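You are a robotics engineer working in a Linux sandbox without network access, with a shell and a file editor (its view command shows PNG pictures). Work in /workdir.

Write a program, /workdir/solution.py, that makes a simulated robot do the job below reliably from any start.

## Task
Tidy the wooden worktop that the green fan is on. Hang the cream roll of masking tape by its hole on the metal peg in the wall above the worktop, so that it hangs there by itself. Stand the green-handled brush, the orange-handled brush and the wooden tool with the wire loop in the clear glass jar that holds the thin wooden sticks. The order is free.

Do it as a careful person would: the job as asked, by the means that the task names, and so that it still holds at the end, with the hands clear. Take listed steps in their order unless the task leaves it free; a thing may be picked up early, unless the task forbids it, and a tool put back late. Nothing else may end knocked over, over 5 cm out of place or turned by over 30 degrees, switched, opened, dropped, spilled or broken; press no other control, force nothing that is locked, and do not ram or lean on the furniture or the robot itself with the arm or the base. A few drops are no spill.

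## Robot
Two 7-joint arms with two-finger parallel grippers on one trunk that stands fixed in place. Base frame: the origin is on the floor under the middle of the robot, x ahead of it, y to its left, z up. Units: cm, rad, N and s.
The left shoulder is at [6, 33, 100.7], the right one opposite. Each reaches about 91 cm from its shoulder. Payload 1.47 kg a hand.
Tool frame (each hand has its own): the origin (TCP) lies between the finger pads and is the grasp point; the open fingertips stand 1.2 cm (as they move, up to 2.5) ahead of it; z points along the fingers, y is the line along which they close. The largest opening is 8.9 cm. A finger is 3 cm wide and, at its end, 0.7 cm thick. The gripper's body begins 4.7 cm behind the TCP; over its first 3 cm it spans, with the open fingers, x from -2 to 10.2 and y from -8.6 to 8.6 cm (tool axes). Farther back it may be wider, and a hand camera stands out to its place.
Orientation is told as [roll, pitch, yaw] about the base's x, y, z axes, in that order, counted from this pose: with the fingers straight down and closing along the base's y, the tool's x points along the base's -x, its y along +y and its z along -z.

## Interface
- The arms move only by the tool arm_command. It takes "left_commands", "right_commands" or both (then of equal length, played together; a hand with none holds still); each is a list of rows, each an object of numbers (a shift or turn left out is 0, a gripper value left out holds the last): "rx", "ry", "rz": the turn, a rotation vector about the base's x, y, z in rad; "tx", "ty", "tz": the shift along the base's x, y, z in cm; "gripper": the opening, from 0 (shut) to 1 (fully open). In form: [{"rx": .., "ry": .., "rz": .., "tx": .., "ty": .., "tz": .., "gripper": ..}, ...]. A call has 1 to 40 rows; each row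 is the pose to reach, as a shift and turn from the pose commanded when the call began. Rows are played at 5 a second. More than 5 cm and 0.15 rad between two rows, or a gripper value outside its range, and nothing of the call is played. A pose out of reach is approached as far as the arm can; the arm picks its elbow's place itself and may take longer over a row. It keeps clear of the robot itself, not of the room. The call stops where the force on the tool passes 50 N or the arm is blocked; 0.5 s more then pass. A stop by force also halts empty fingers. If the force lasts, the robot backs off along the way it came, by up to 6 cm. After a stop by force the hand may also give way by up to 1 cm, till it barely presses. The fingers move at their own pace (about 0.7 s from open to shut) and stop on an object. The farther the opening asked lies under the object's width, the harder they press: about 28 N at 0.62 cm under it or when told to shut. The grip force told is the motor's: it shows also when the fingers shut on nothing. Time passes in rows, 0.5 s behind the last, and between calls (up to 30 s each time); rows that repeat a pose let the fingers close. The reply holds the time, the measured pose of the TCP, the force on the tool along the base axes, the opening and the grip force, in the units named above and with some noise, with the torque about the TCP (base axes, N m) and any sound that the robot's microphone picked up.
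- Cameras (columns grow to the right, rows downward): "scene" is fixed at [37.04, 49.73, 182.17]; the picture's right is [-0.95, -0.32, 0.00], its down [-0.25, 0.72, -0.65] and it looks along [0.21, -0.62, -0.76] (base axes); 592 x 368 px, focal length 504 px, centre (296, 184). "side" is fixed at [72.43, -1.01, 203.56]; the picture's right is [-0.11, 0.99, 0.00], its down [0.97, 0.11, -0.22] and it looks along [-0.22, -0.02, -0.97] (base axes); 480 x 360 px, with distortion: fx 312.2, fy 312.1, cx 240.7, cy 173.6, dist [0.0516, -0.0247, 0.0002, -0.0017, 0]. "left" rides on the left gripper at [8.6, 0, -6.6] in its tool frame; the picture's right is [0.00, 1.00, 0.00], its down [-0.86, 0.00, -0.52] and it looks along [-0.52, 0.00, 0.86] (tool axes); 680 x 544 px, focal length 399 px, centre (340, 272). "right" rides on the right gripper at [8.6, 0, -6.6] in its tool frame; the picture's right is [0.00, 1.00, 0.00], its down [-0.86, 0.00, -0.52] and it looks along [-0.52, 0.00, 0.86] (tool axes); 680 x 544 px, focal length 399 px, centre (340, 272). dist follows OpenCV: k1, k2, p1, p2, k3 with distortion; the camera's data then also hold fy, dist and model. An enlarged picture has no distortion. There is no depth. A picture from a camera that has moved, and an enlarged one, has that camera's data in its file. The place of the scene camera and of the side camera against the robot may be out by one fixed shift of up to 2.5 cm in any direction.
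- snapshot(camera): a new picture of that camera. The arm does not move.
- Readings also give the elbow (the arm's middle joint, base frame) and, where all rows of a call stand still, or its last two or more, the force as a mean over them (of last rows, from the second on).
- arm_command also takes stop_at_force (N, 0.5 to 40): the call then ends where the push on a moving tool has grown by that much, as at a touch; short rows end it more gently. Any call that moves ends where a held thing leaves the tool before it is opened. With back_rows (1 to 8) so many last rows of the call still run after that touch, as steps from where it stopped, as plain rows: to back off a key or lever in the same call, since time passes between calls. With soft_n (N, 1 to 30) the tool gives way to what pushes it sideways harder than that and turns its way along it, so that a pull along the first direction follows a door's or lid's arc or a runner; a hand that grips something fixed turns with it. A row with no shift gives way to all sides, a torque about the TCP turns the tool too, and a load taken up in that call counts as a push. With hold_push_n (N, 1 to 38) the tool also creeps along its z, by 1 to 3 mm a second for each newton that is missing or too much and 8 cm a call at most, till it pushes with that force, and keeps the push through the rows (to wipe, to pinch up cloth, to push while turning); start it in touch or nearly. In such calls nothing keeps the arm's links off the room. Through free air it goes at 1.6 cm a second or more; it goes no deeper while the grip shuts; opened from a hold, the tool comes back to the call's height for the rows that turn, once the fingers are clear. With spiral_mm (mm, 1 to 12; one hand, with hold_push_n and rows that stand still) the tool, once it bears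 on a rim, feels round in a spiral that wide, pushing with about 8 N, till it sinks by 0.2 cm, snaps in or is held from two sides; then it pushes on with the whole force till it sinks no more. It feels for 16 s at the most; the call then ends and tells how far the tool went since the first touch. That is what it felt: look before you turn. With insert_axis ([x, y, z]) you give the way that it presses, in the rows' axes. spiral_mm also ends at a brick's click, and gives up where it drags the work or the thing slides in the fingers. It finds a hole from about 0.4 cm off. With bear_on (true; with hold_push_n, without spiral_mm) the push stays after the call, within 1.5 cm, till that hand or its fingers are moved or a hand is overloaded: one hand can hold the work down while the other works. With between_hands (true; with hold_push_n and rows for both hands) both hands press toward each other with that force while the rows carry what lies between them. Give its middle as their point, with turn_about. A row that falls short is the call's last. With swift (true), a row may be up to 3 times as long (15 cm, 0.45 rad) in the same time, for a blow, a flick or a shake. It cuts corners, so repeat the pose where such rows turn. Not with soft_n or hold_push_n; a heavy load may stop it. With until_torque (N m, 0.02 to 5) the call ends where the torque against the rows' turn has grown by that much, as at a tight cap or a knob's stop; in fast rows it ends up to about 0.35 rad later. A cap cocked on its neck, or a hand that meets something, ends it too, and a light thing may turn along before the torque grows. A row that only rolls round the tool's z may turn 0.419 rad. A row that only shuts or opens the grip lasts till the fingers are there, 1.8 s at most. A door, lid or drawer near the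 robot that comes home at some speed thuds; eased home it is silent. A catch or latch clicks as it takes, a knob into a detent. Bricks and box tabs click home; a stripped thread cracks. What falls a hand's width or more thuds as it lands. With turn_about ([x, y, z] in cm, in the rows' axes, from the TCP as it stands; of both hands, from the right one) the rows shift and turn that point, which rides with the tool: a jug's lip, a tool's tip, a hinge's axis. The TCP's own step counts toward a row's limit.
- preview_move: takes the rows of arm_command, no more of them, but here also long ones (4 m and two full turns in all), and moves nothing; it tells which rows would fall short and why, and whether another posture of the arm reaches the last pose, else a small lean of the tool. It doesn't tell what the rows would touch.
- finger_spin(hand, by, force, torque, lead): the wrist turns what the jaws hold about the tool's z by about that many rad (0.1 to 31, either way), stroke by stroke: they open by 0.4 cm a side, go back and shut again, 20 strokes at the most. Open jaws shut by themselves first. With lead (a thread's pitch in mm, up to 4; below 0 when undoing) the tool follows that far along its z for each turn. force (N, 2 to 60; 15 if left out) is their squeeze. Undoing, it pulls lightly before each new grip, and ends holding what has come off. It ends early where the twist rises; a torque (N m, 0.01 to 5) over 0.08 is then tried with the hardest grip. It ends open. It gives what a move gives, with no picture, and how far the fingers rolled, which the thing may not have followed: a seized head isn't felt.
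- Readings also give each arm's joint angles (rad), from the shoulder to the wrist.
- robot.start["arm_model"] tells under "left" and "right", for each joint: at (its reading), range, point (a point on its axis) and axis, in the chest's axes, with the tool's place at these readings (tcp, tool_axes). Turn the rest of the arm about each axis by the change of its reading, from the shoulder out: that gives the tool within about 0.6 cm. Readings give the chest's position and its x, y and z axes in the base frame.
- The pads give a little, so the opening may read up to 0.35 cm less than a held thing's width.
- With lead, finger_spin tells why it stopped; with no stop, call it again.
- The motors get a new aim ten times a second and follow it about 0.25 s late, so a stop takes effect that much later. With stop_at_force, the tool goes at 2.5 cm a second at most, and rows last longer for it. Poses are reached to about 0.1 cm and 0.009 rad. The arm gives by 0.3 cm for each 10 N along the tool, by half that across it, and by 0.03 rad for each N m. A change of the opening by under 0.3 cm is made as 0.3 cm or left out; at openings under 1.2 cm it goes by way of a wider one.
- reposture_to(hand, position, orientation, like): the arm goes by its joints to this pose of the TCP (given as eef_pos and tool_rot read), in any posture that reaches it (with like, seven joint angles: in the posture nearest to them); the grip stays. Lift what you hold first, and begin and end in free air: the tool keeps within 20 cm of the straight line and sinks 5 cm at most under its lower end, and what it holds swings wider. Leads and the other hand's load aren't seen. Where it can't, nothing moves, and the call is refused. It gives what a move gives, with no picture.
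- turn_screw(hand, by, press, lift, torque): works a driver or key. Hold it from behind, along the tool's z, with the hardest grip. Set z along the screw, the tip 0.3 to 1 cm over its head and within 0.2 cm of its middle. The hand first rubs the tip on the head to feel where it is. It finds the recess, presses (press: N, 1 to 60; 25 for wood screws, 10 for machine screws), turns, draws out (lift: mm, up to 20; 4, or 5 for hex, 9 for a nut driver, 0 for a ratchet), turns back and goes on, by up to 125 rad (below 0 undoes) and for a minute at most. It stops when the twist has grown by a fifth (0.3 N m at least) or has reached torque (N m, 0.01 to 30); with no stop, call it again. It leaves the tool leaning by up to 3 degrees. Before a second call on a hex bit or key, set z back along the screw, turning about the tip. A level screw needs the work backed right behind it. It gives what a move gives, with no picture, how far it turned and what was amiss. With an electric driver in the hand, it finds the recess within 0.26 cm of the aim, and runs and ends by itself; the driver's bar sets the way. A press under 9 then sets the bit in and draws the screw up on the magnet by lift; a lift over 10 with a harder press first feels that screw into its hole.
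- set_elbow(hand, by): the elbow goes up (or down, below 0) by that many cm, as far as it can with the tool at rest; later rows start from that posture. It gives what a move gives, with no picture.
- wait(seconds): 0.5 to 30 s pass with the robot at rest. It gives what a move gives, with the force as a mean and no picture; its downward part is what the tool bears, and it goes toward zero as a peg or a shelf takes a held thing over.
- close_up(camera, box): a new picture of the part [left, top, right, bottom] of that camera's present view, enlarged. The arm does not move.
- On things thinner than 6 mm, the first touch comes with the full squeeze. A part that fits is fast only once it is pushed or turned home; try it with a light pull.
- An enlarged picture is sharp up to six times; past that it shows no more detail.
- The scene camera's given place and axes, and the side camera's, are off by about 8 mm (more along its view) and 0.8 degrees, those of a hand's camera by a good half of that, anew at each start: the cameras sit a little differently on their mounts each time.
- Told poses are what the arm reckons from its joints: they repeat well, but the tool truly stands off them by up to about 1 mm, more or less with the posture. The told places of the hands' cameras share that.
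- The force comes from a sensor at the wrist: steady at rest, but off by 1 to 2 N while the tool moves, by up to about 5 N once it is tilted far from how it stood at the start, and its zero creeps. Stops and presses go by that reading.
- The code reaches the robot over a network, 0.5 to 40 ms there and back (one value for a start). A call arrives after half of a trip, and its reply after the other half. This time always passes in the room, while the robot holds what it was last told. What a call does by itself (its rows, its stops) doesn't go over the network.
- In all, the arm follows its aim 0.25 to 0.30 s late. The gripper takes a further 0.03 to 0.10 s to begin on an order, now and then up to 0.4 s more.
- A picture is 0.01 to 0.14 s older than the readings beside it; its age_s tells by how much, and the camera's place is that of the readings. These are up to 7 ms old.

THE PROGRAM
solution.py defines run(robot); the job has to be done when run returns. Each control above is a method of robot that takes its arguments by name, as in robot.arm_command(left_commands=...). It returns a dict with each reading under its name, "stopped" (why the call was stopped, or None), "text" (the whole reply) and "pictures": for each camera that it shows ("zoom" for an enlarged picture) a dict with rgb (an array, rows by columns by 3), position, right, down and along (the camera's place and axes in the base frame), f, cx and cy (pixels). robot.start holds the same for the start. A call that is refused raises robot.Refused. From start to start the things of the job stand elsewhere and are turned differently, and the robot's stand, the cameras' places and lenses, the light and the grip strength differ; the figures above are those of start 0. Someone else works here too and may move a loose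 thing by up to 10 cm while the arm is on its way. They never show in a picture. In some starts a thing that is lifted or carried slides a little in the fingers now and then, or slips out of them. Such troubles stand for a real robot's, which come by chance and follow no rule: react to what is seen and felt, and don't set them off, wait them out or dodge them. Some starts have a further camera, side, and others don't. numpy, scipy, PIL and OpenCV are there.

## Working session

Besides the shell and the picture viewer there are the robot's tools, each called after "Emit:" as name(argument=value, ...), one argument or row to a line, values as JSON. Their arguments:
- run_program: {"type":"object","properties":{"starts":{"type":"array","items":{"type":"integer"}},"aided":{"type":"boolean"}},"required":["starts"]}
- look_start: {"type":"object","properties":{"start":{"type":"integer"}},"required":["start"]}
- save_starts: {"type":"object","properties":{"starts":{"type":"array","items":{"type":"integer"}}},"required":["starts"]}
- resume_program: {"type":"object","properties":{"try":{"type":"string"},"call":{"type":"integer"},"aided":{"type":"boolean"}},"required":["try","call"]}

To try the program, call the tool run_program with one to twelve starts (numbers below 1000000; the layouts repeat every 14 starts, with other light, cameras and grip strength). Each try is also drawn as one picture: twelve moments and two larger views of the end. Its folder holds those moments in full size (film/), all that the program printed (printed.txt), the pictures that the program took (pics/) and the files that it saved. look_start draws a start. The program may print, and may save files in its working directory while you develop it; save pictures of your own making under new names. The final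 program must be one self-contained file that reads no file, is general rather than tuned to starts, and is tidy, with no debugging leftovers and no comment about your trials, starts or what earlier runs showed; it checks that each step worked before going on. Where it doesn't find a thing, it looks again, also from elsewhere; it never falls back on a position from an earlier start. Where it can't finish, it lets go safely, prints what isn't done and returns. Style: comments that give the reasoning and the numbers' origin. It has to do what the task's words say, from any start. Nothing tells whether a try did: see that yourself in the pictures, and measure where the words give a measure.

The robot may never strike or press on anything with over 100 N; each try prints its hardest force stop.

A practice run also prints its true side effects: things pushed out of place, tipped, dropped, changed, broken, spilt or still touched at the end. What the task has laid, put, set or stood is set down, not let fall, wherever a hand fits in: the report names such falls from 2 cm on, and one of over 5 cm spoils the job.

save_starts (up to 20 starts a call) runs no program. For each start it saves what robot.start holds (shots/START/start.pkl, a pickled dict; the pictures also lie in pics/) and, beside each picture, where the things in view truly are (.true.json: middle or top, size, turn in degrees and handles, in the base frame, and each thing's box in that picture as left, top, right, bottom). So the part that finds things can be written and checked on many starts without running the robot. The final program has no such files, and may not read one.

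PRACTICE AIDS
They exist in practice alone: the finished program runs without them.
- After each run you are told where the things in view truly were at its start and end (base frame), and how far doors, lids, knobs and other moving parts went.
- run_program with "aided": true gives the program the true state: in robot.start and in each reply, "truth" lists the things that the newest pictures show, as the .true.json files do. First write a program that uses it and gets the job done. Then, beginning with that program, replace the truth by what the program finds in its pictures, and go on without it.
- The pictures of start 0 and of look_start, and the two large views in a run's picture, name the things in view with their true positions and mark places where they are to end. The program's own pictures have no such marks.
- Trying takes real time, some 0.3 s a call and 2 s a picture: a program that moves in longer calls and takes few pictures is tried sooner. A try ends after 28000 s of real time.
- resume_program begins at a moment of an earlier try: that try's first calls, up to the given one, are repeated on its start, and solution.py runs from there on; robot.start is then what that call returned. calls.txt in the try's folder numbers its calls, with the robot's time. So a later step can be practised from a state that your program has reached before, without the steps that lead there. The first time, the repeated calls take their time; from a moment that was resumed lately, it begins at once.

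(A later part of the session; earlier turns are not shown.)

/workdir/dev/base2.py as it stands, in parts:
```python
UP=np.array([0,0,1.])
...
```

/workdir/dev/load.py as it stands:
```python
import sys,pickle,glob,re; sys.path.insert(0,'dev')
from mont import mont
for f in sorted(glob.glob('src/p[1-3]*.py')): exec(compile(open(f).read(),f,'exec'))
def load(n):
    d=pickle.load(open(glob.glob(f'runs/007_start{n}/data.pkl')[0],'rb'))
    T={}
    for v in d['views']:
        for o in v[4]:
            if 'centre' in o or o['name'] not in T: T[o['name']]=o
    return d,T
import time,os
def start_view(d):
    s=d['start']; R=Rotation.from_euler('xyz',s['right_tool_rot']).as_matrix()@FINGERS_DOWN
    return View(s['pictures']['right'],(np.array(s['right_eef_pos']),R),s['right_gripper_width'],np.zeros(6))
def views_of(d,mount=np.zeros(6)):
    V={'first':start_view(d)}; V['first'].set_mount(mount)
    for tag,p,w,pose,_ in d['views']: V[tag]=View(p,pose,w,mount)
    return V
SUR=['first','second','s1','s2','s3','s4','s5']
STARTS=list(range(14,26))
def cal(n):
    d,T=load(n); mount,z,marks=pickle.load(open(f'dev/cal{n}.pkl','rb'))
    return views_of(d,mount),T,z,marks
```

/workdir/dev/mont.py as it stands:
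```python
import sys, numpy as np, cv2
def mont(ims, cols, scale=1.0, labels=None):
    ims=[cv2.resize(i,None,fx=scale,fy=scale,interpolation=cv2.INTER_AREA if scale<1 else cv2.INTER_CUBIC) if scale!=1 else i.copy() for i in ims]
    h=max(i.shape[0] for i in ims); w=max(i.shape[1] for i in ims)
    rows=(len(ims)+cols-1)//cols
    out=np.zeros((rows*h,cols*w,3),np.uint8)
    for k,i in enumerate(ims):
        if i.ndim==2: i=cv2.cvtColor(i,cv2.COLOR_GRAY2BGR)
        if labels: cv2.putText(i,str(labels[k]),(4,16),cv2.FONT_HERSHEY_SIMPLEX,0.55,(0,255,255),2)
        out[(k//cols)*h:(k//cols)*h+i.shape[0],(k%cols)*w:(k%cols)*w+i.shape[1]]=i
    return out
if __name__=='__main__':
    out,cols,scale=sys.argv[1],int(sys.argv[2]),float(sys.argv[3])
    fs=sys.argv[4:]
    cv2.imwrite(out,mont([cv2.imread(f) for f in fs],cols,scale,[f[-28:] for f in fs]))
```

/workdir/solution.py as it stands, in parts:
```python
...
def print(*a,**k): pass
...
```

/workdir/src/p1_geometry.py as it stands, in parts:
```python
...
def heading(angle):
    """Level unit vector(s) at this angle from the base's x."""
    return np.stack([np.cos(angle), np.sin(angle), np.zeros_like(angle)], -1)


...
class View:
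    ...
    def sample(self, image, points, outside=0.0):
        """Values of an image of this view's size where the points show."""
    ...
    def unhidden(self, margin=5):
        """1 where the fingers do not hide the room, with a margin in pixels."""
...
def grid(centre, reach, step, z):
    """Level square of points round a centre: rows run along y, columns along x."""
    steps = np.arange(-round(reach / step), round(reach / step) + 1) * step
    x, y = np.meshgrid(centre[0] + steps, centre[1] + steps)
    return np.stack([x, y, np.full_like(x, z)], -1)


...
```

View /workdir/dev/m1.png

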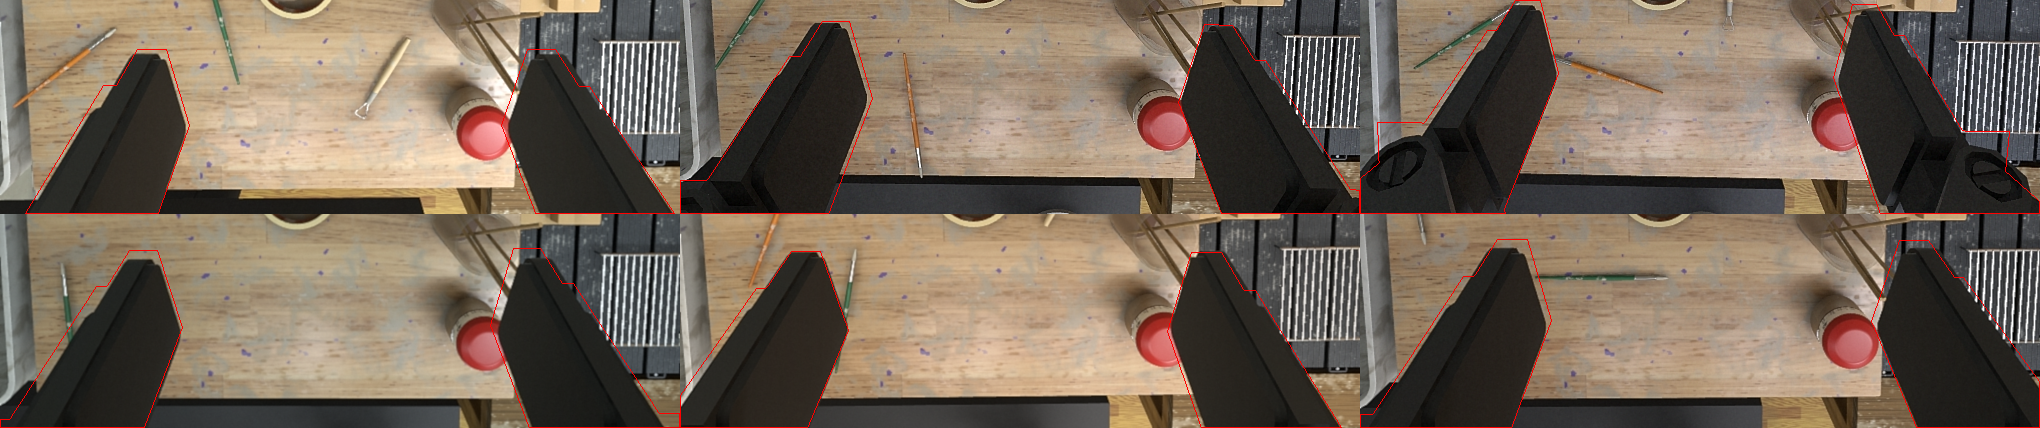

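```bash
cd /workdir; python3 - <<'E'
exec(open('dev/load.py').read())
import warnings; warnings.simplefilter('ignore')
ims=[]
np.set_printoptions(linewidth=200,suppress=True)
print('rows: l, r/g, g/b relative to wood:  wood | green | orange | loop | tape | fan | box | timer | jarfloor')
for n in STARTS:
    V,T,z,marks=cal(n); j=np.array(T['stick jar'].get('centre') or T['stick jar']['top']); j[2]=87
    G=grid(j+[6,22,0],33,0.1,z+0.3)
    st=np.array([np.where(V[k].sample(V[k].unhidden(),G)[...,None]>0.99,V[k].sample(V[k].rgb,G),np.nan) for k in SUR])
    med=np.nan_to_num(np.nanmedian(st,0)); ims.append(med[::-1,:,::-1].astype(np.uint8))
    def col(v,P):
        c=np.log(v.sample(v.rgb,P)+4); return np.median(np.stack([c[:,1],c[:,0]-c[:,1],c[:,1]-c[:,2]],1),0)
    v=V['second']; w=col(v,marks)
    def line(name,a,b):
        o=T[name]; return np.array(o['centre'])+np.linspace(a,b,30)[:,None]*heading(np.radians(o['yaw']))
    ang=np.linspace(0,6.28,40)
    out=[col(v,line('worn green brush',-3,4)),col(v,line('worn orange brush',-3,4)),col(v,line('wire loop tool',-4,2)),col(v,np.array(T['masking tape roll']['centre'])+[0,0,1]+4.3*heading(ang)),
      col(v,j+[18,36,22]+heading(ang)),col(V['s4'],j+[21,4.5,10]+3*heading(ang)),col(v,j+[-12.8,-2,6]+1.5*heading(ang)),col(v,j+[0,0,0.5]+1.8*heading(ang))]
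    print(n,' | '.join(' '.join('%5.2f'%x for x in c) for c in [w]+[c-w for c in out]))
cv2.imwrite('dev/m1.png',mont([ims[i] for i in (0,1,2,3,7,10)],3,1))
E
```

```text
rows: l, r/g, g/b relative to wood:  wood | green | orange | loop | tape | fan | box | timer | jarfloor
14  5.08  0.16  0.26 | -0.39 -0.44  0.05 |  0.01  0.20  0.22 |  0.32 -0.08 -0.04 |  0.29 -0.08 -0.00 |  0.22 -0.39 -0.18 | -0.41 -0.31 -0.36 | -0.95  1.12 -0.08 | -0.60  0.09  0.05
15  4.60  0.20  0.25 | -0.18 -0.48  0.05 |  0.03  0.24  0.43 |  0.55 -0.10 -0.06 |  0.48 -0.10 -0.01 |  0.33 -0.43 -0.18 | -0.12 -0.35 -0.36 | -0.82  1.12 -0.11 | -0.42  0.05  0.02
16  4.75  0.18  0.21 | -0.02 -0.53  0.01 |  0.08  0.21  0.35 |  0.29 -0.08 -0.01 |  0.41 -0.09 -0.00 |  0.28 -0.39 -0.18 | -0.23 -0.33 -0.37 | -0.81  1.11 -0.11 | -0.47  0.07  0.04
17  4.84  0.14  0.26 | -0.32 -0.53  0.03 | -0.15  0.18  0.18 |  0.24 -0.07 -0.04 |  0.24 -0.07  0.01 |  0.18 -0.41 -0.18 | -0.31 -0.32 -0.37 | -0.97  1.12 -0.12 | -0.59  0.06  0.05
18  4.99  0.20  0.29 | -0.28 -0.44  0.03 | -0.07  0.17  0.18 |  0.35 -0.08 -0.06 |  0.27 -0.08 -0.01 |  0.23 -0.37 -0.19 | -0.44 -0.31 -0.36 | -0.92  1.10 -0.09 | -0.54  0.08  0.03
19  4.66  0.20  0.26 | -0.14 -0.47 -0.01 | -0.11  0.24  0.38 |  0.33 -0.08 -0.05 |  0.33 -0.09 -0.01 |  0.24 -0.42 -0.18 | -0.20 -0.33 -0.37 | -0.92  1.13 -0.09 | -0.53  0.07  0.05
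20  4.96  0.26  0.33 | -0.32 -0.49  0.05 | -0.00  0.19  0.26 |  0.28 -0.09 -0.05 |  0.41 -0.14 -0.04 |  0.26 -0.40 -0.20 | -0.24 -0.33 -0.37 | -0.76  1.03 -0.14 | -0.45  0.05  0.02
21  4.87  0.22  0.31 | -0.10 -0.45 -0.01 | -0.08  0.22  0.33 |  0.30 -0.09 -0.05 |  0.35 -0.09 -0.02 |  0.28 -0.39 -0.20 | -0.16 -0.32 -0.37 | -0.83  1.07 -0.12 | -0.51  0.07  0.03
22  4.76  0.10  0.25 | -0.20 -0.45  0.06 |  0.05  0.24  0.32 |  0.47 -0.08 -0.06 |  0.34 -0.08 -0.03 |  0.29 -0.39 -0.19 | -0.22 -0.33 -0.37 | -0.91  1.13 -0.10 | -0.48  0.06  0.03
23  4.83  0.19  0.30 | -0.38 -0.44  0.07 | -0.10  0.23  0.28 |  0.12 -0.06 -0.01 |  0.21 -0.08 -0.00 |  0.19 -0.40 -0.18 | -0.34 -0.32 -0.37 | -0.96  1.13 -0.10 | -0.59  0.06  0.02
24  4.66  0.21  0.23 | -0.31 -0.38  0.05 | -0.09  0.24  0.34 |  0.39 -0.08 -0.04 |  0.33 -0.09  0.01 |  0.23 -0.40 -0.17 | -0.34 -0.33 -0.36 | -0.92  1.14 -0.09 | -0.56  0.07  0.04
25  4.88  0.17  0.28 | -0.28 -0.34  0.03 | -0.00  0.22  0.29 |  0.34 -0.07 -0.04 |  0.34 -0.07 -0.02 |  0.19 -0.38 -0.19 | -0.15 -0.32 -0.36 | -0.87  1.10 -0.11 | -0.54  0.07  0.06
```

View /workdir/dev/m1.png

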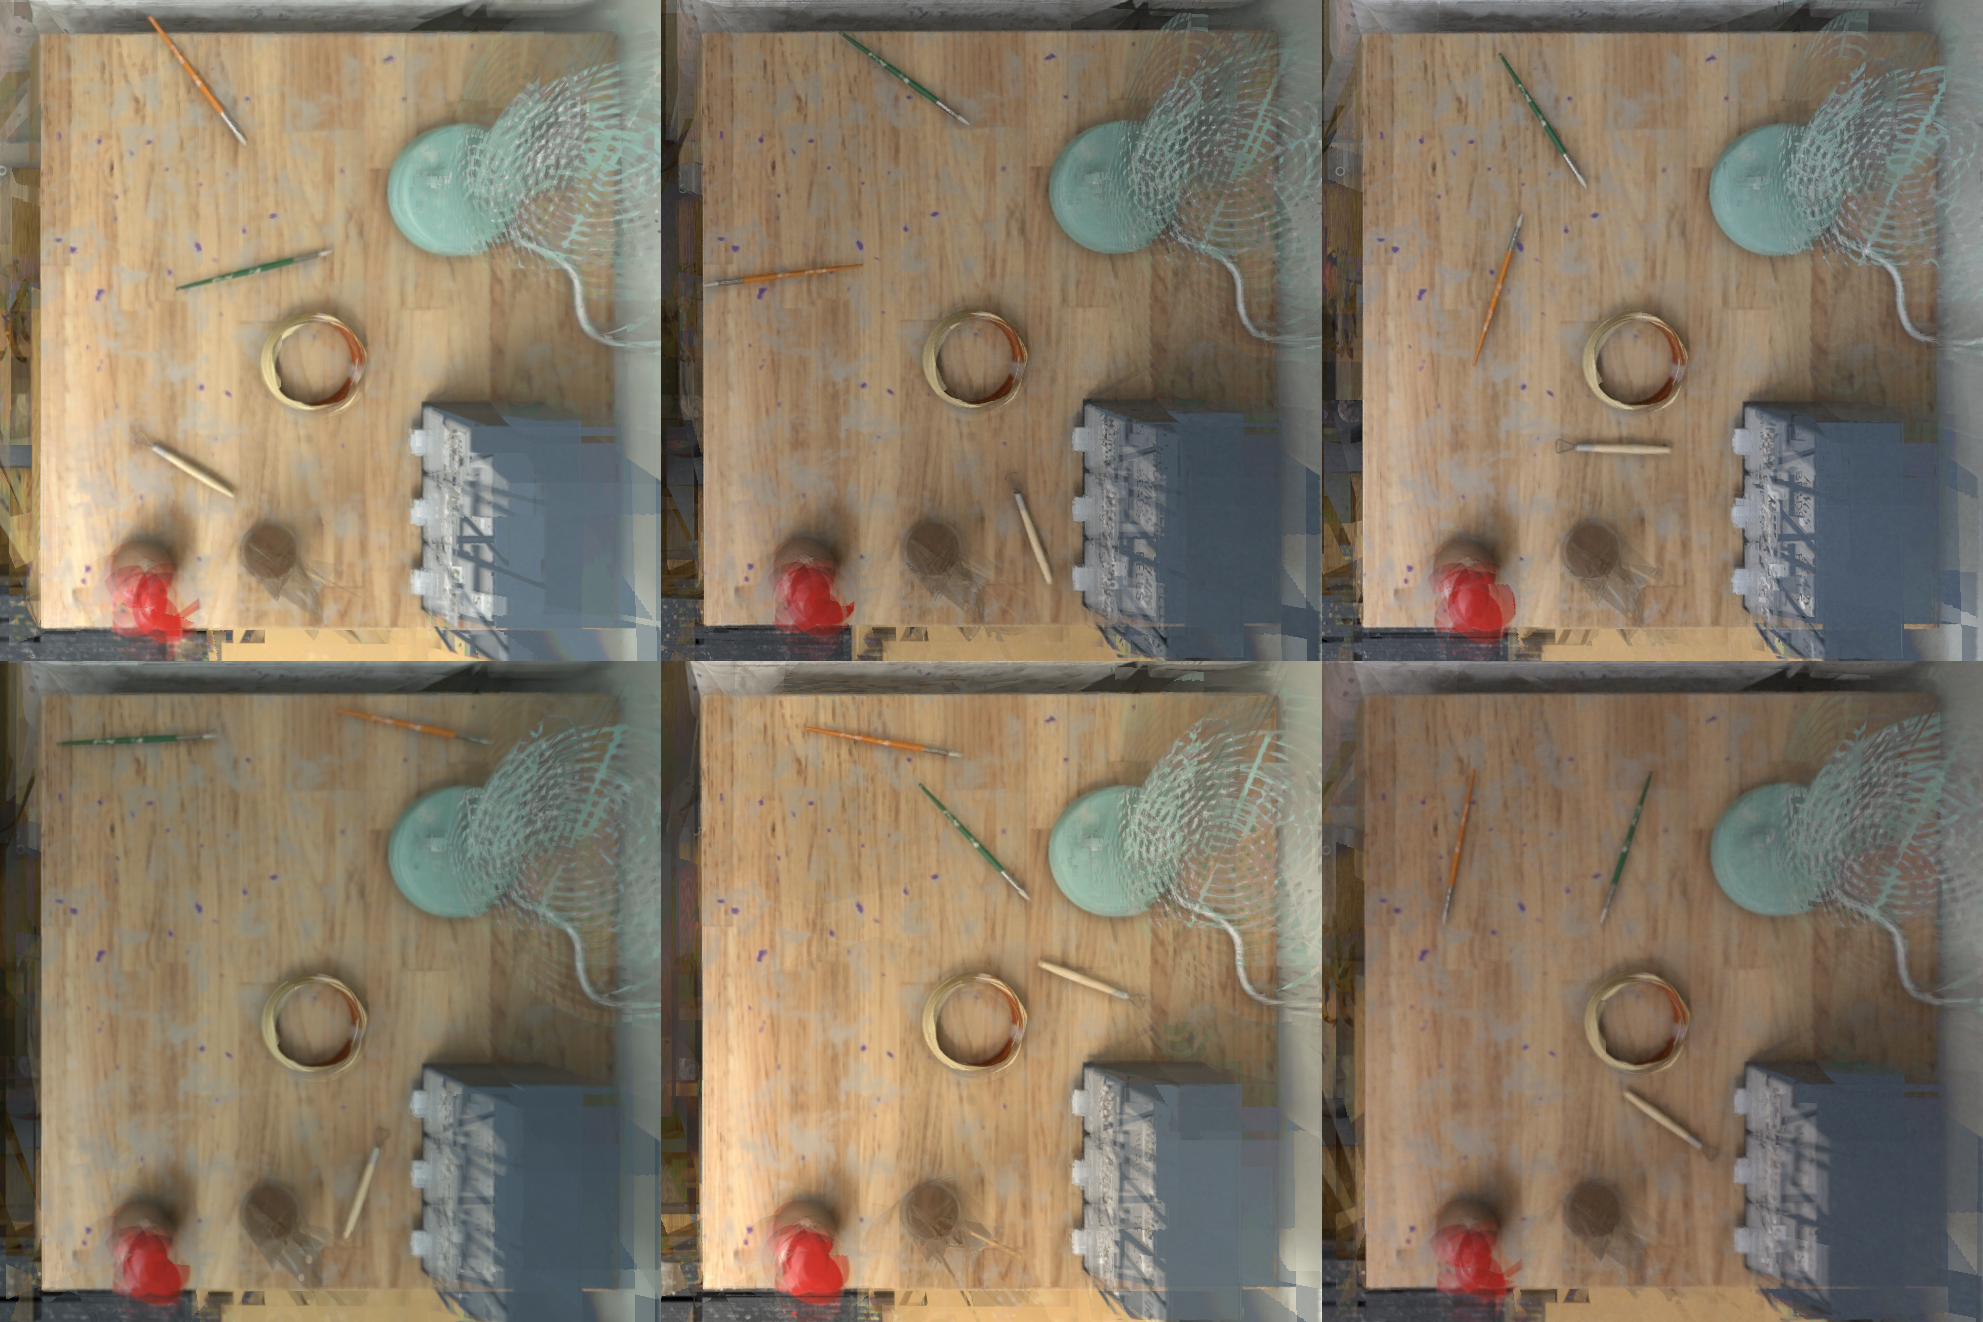

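```bash
cd /workdir; python3 - <<'E'
exec(open('dev/load.py').read())
rows=[]
for n in STARTS:
    V,T,z,marks=cal(n); r=[]
    for tag,name,sg,h in (('green','worn green brush',-1,0.3),('orange','worn orange brush',-1,0.3),('loop','wire loop tool',1,0.45)):
        o=T[name]; u=sg*heading(np.radians(o['yaw'])); c=np.array(o['centre']); c[2]=87+h; L=o['size'][0]
        s=np.arange(-1,L+1,0.025); t=np.arange(-1.1,1.1,0.025)
        P=c+(s[None,:,None]-L/2)*u+t[:,None,None]*np.cross(UP,u)
        im=V[tag].sample(V[tag].rgb,P)[...,::-1].astype(np.uint8).copy()
        for k in range(0,int(L)+1): cv2.line(im,(40+40*k,0),(40+40*k,6 if k%5 else 14),(0,0,255),1)
        r.append(im)
    rows.append(np.hstack(r))
cv2.imwrite('dev/m1.png',np.vstack(rows))
V,T,z,marks=cal(17); j=np.array([49.8,-41,87])
def ortho(v,c,reach,step,z):
    G=grid(c,reach,step,z); im=v.sample(v.rgb,G)[::-1,:,::-1].astype(np.uint8).copy(); N=len(im)
    for k in range(-int(reach),int(reach)+1):
        for m in range(-int(reach),int(reach)+1):
            cv2.circle(im,(N//2+round(k/step),N//2+round(m/step)),1 if k%5 or m%5 else 2,(0,0,255) if k and m else (0,255,0),-1)
    return im
cv2.imwrite('dev/m2.png',mont([ortho(V['s4'],j+[21.2,4.5,0],12,0.04,96.8),ortho(V['loop'],j+[15,4.5,0],12,0.04,93.4),ortho(V['s3'],j+[18.2,36,0],12,0.04,109),ortho(V['s2'],j+[18.2,36,0],12,0.04,89),ortho(V['jar'],j,6,0.02,97.5),ortho(V['tape'],j+[4,19,0],6,0.02,88.9)],3))
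E
```

```text
(no output)
```

View /workdir/dev/m1.png

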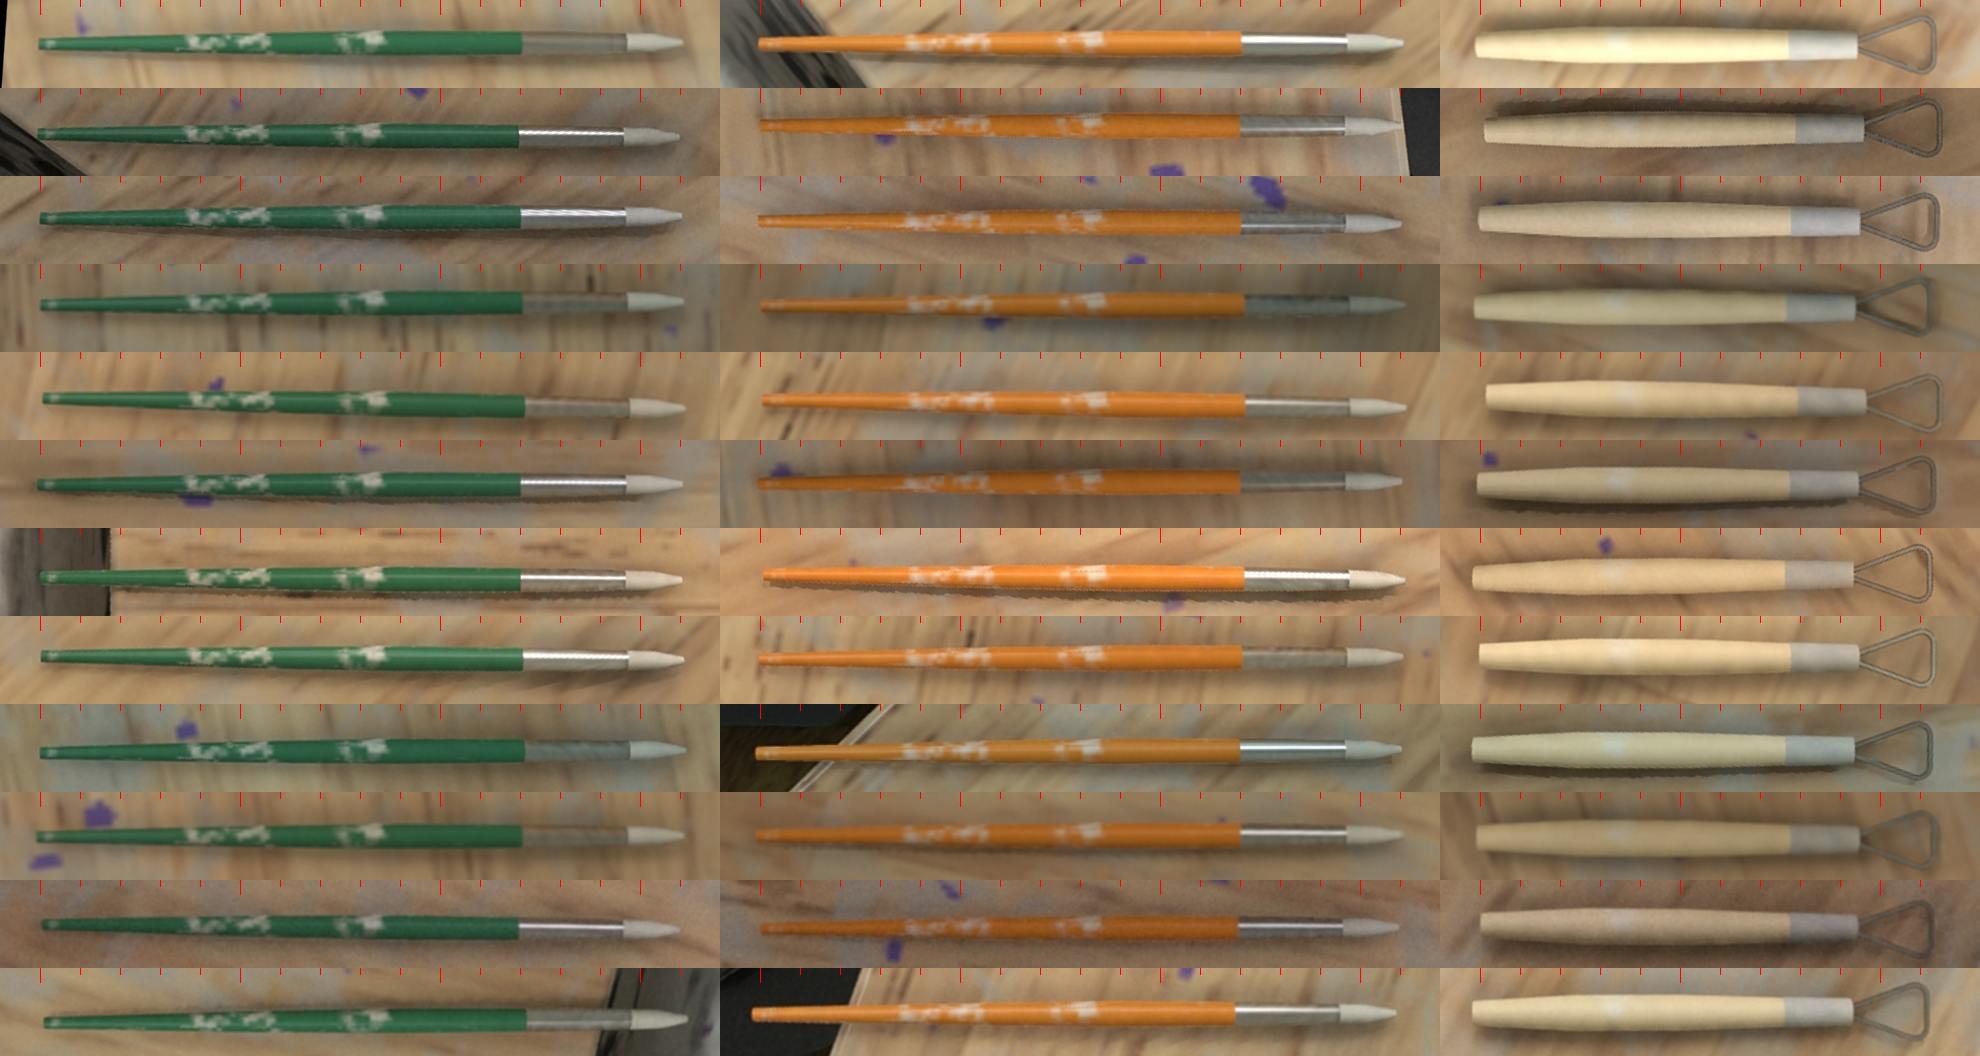

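View /workdir/dev/m2.png

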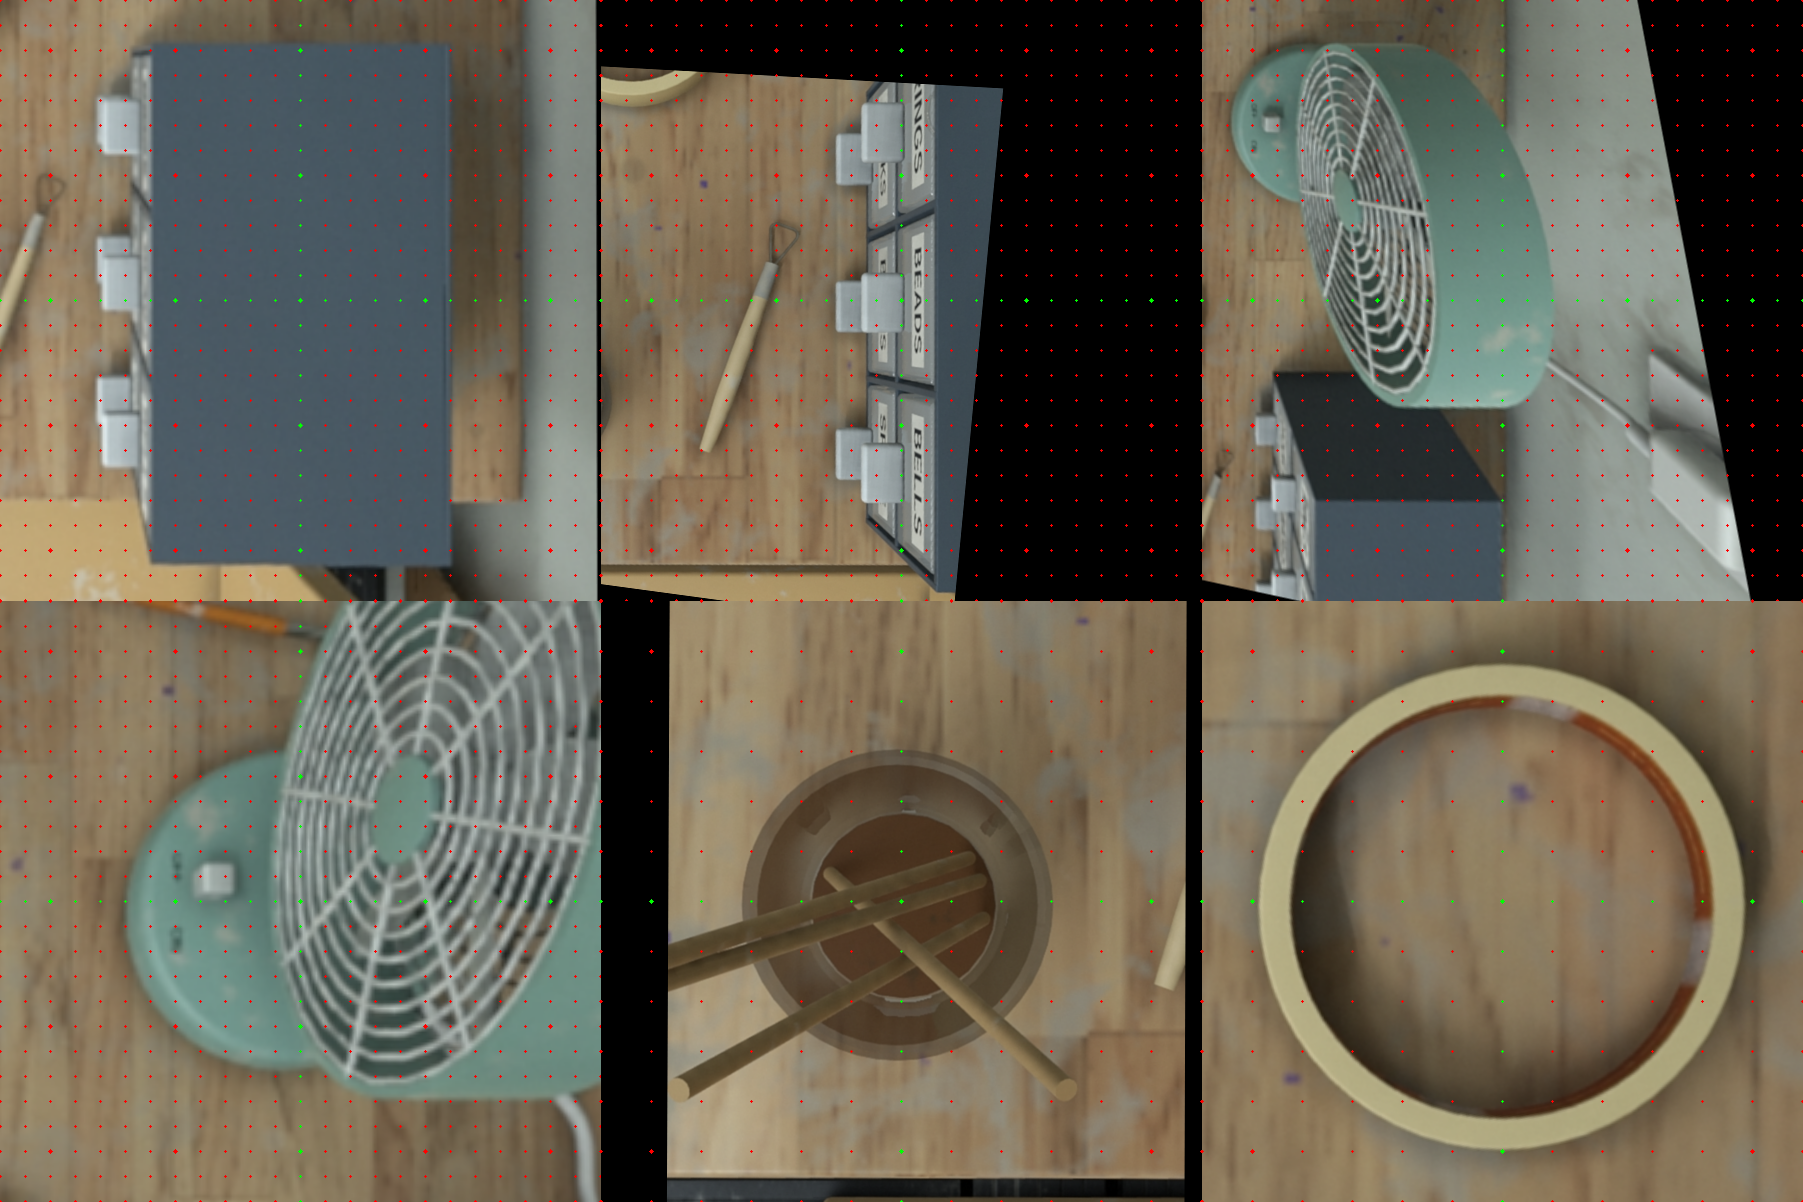

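```bash
cd /workdir && ls -R src dev | head -60 && cat src/p1_geometry.py
```

```text
dev:
base.py
base2.py
cal14.pkl
cal15.pkl
cal16.pkl
cal17.pkl
cal18.pkl
cal19.pkl
cal20.pkl
cal21.pkl
cal22.pkl
cal23.pkl
cal24.pkl
cal25.pkl
g.py
load.py
m1.png
m2.png
mont.py

src:
p1_geometry.py
p2a_calib.py
import itertools

import cv2
import numpy as np
from scipy import ndimage
from scipy.optimize import least_squares, minimize
from scipy.spatial.transform import Rotation

# ---------------------------------------------------------------------------
# Geometry. Lengths are in cm; a pose is (position, 3x3 matrix of the tool's axes).
# ---------------------------------------------------------------------------

UP = np.array([0.0, 0.0, 1.0])
FINGERS_DOWN = np.diag([-1.0, 1.0, -1.0])    # the tool's axes at roll = pitch = yaw = 0
FULL_OPENING = 8.9
CAMERA_AT = np.array([8.6, 0.0, -6.6])       # the hand camera in the tool frame
CAMERA_AXES = np.array([[0.0, -0.855, -0.518], [1.0, 0.0, 0.0], [0.0, -0.518, 0.855]])


def unit(v):
    return np.asarray(v, float) / np.linalg.norm(v)


def heading(angle):
    """Level unit vector(s) at this angle from the base's x."""
    return np.stack([np.cos(angle), np.sin(angle), np.zeros_like(angle)], -1)


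def bearing(v):
    return np.arctan2(v[1], v[0])


def wrap(angle):
    return (angle + np.pi) % (2 * np.pi) - np.pi


def turn(vector):
    return Rotation.from_rotvec(vector).as_matrix()


def turn_between(a, b):
    """Rotation vector, in base axes, that takes the axes a to the axes b."""
    return Rotation.from_matrix(b @ a.T).as_rotvec()


def axes(z, x):
    """Right-handed axes with this z, and x as near to the given one as can be."""
    z = unit(z)
    x = unit(x - z * np.dot(x, z))
    return np.column_stack([x, np.cross(z, x), z])


def camera_pose(eye, target, side):
    """Tool pose that aims the hand camera from eye at target, the camera on that side of the hand."""
    along = unit(target - eye)
    down = -axes(along, side)[:, 0]
    tool = Rotation.from_matrix(np.column_stack([np.cross(down, along), down, along]) @ CAMERA_AXES.T).as_matrix()
    return eye - tool @ CAMERA_AT, tool


def fingertip(opening):
    """How far the fingertips stand ahead of the TCP. They swing on 5.5 cm links, which gives the
    stated 1.2 cm when fully open and 2.55 cm when nearly shut."""
    return np.sqrt(5.5 ** 2 - (opening / 2 - 0.82) ** 2) - 2.94


def finger_parts(opening):
    """Corners of the convex parts of both fingers, in the tool frame (measured in side views)."""
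    half, tip = opening / 2, fingertip(opening)
    swing = np.arcsin((half - 0.82) / 5.5) + 0.48
    elbow = (3.5 + 5.3 * np.sin(swing), -9.1 + 5.3 * np.cos(swing))
    outlines = [  # half width along x, outline in y and z
        (1.5, [(half, tip), (half + 0.7, tip), (half + 0.7, tip - 4.1), (half, tip - 4.1)]),              # pad
        (0.9, [(half, tip - 0.6), (half + 1.4, tip - 0.6), (half + 1.4, tip - 4.1), (half, tip - 4.1)]),  # rib
        (1.5, [(half + 0.1, tip - 3.9), (half + 1.9, tip - 3.9), (2.7, -7.6), (1.3, -7.6)]),              # inner link
        (0.7, [(half + 1.9, tip - 4.2), elbow, (5.0, -7.6), (half + 0.5, tip - 5.2)]),                    # outer link
    ]
    return [np.array([(x, side * y, z) for x in (-width, width) for y, z in outline])
            for side in (-1, 1) for width, outline in outlines]


class View:
    """One picture of the hand camera, and the geometry to go between pixels and the base frame."""

    def __init__(self, picture, tool_pose, opening, mount):
        self.rgb = np.ascontiguousarray(picture["rgb"])
        self.f, self.centre = picture["f"], np.array([picture["cx"], picture["cy"]]) - 0.5
        self.told_eye = np.array(picture["position"], float)
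        self.told_axes = np.column_stack([picture["right"], picture["down"], picture["along"]])
        self.tool_pose, self.opening = tool_pose, opening
        self.set_mount(mount)

    def set_mount(self, mount):
        """mount: how the camera truly sits against its told place (turn and shift, camera axes)."""
        self.axes = self.told_axes @ turn(mount[:3])
        self.eye = self.told_eye + self.told_axes @ mount[3:]

    def project(self, points):
        seen = (np.asarray(points) - self.eye) @ self.axes
        return self.centre + self.f * seen[..., :2] / np.maximum(seen[..., 2:], 1e-3)

    def rays(self, pixels):
        flat = (np.asarray(pixels, float) - self.centre) / self.f
        rays = np.concatenate([flat, np.ones_like(flat[..., :1])], -1) @ self.axes.T
        return rays / np.linalg.norm(rays, axis=-1, keepdims=True)

    def on_level(self, pixels, z):
        rays = self.rays(pixels)
        return self.eye + rays * (z - self.eye[2]) / np.minimum(rays[..., 2:], -1e-3)

    def sample(self, image, points, outside=0.0):
        """Values of an image of this view's size where the points show."""
        pixels = self.project(points).astype(np.float32)
        count = pixels[..., 0].size
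        # remap takes at most 32767 rows and columns, so the points are laid out 1024 to a row.
        sheet = np.resize(pixels, (-(-count // 1024), 1024, 2))
        values = cv2.remap(np.asarray(image, np.float32), sheet, None, cv2.INTER_LINEAR, borderValue=(outside,) * 4)
        return values.reshape((-1,) + image.shape[2:])[:count].reshape(pixels.shape[:-1] + image.shape[2:])

    def unhidden(self, margin=5):
        """1 where the fingers do not hide the room, with a margin in pixels."""
        position, tool = self.tool_pose
        mask = np.ones(self.rgb.shape[:2], np.uint8)
        for part in finger_parts(self.opening):
            cv2.fillConvexPoly(mask, cv2.convexHull(self.project(position + part @ tool.T).astype(np.int32)), 0)
        return cv2.erode(mask, np.ones((2 * margin + 1,) * 2, np.uint8))


def grid(centre, reach, step, z):
    """Level square of points round a centre: rows run along y, columns along x."""
    steps = np.arange(-round(reach / step), round(reach / step) + 1) * step
    x, y = np.meshgrid(centre[0] + steps, centre[1] + steps)
    return np.stack([x, y, np.full_like(x, z)], -1)


def meet(eye_a, rays_a, eye_b, rays_b):
    """Where pairs of rays pass closest, and by how much they miss each other there."""
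    cos = np.sum(rays_a * rays_b, -1, keepdims=True)
    along_a, along_b = (rays_a @ (eye_b - eye_a))[..., None], (rays_b @ (eye_b - eye_a))[..., None]
    spread = np.maximum(1 - cos ** 2, 1e-9)
    a = eye_a + rays_a * (along_a - cos * along_b) / spread
    b = eye_b + rays_b * (cos * along_a - along_b) / spread
    return (a + b) / 2, np.linalg.norm(a - b, axis=-1)
```

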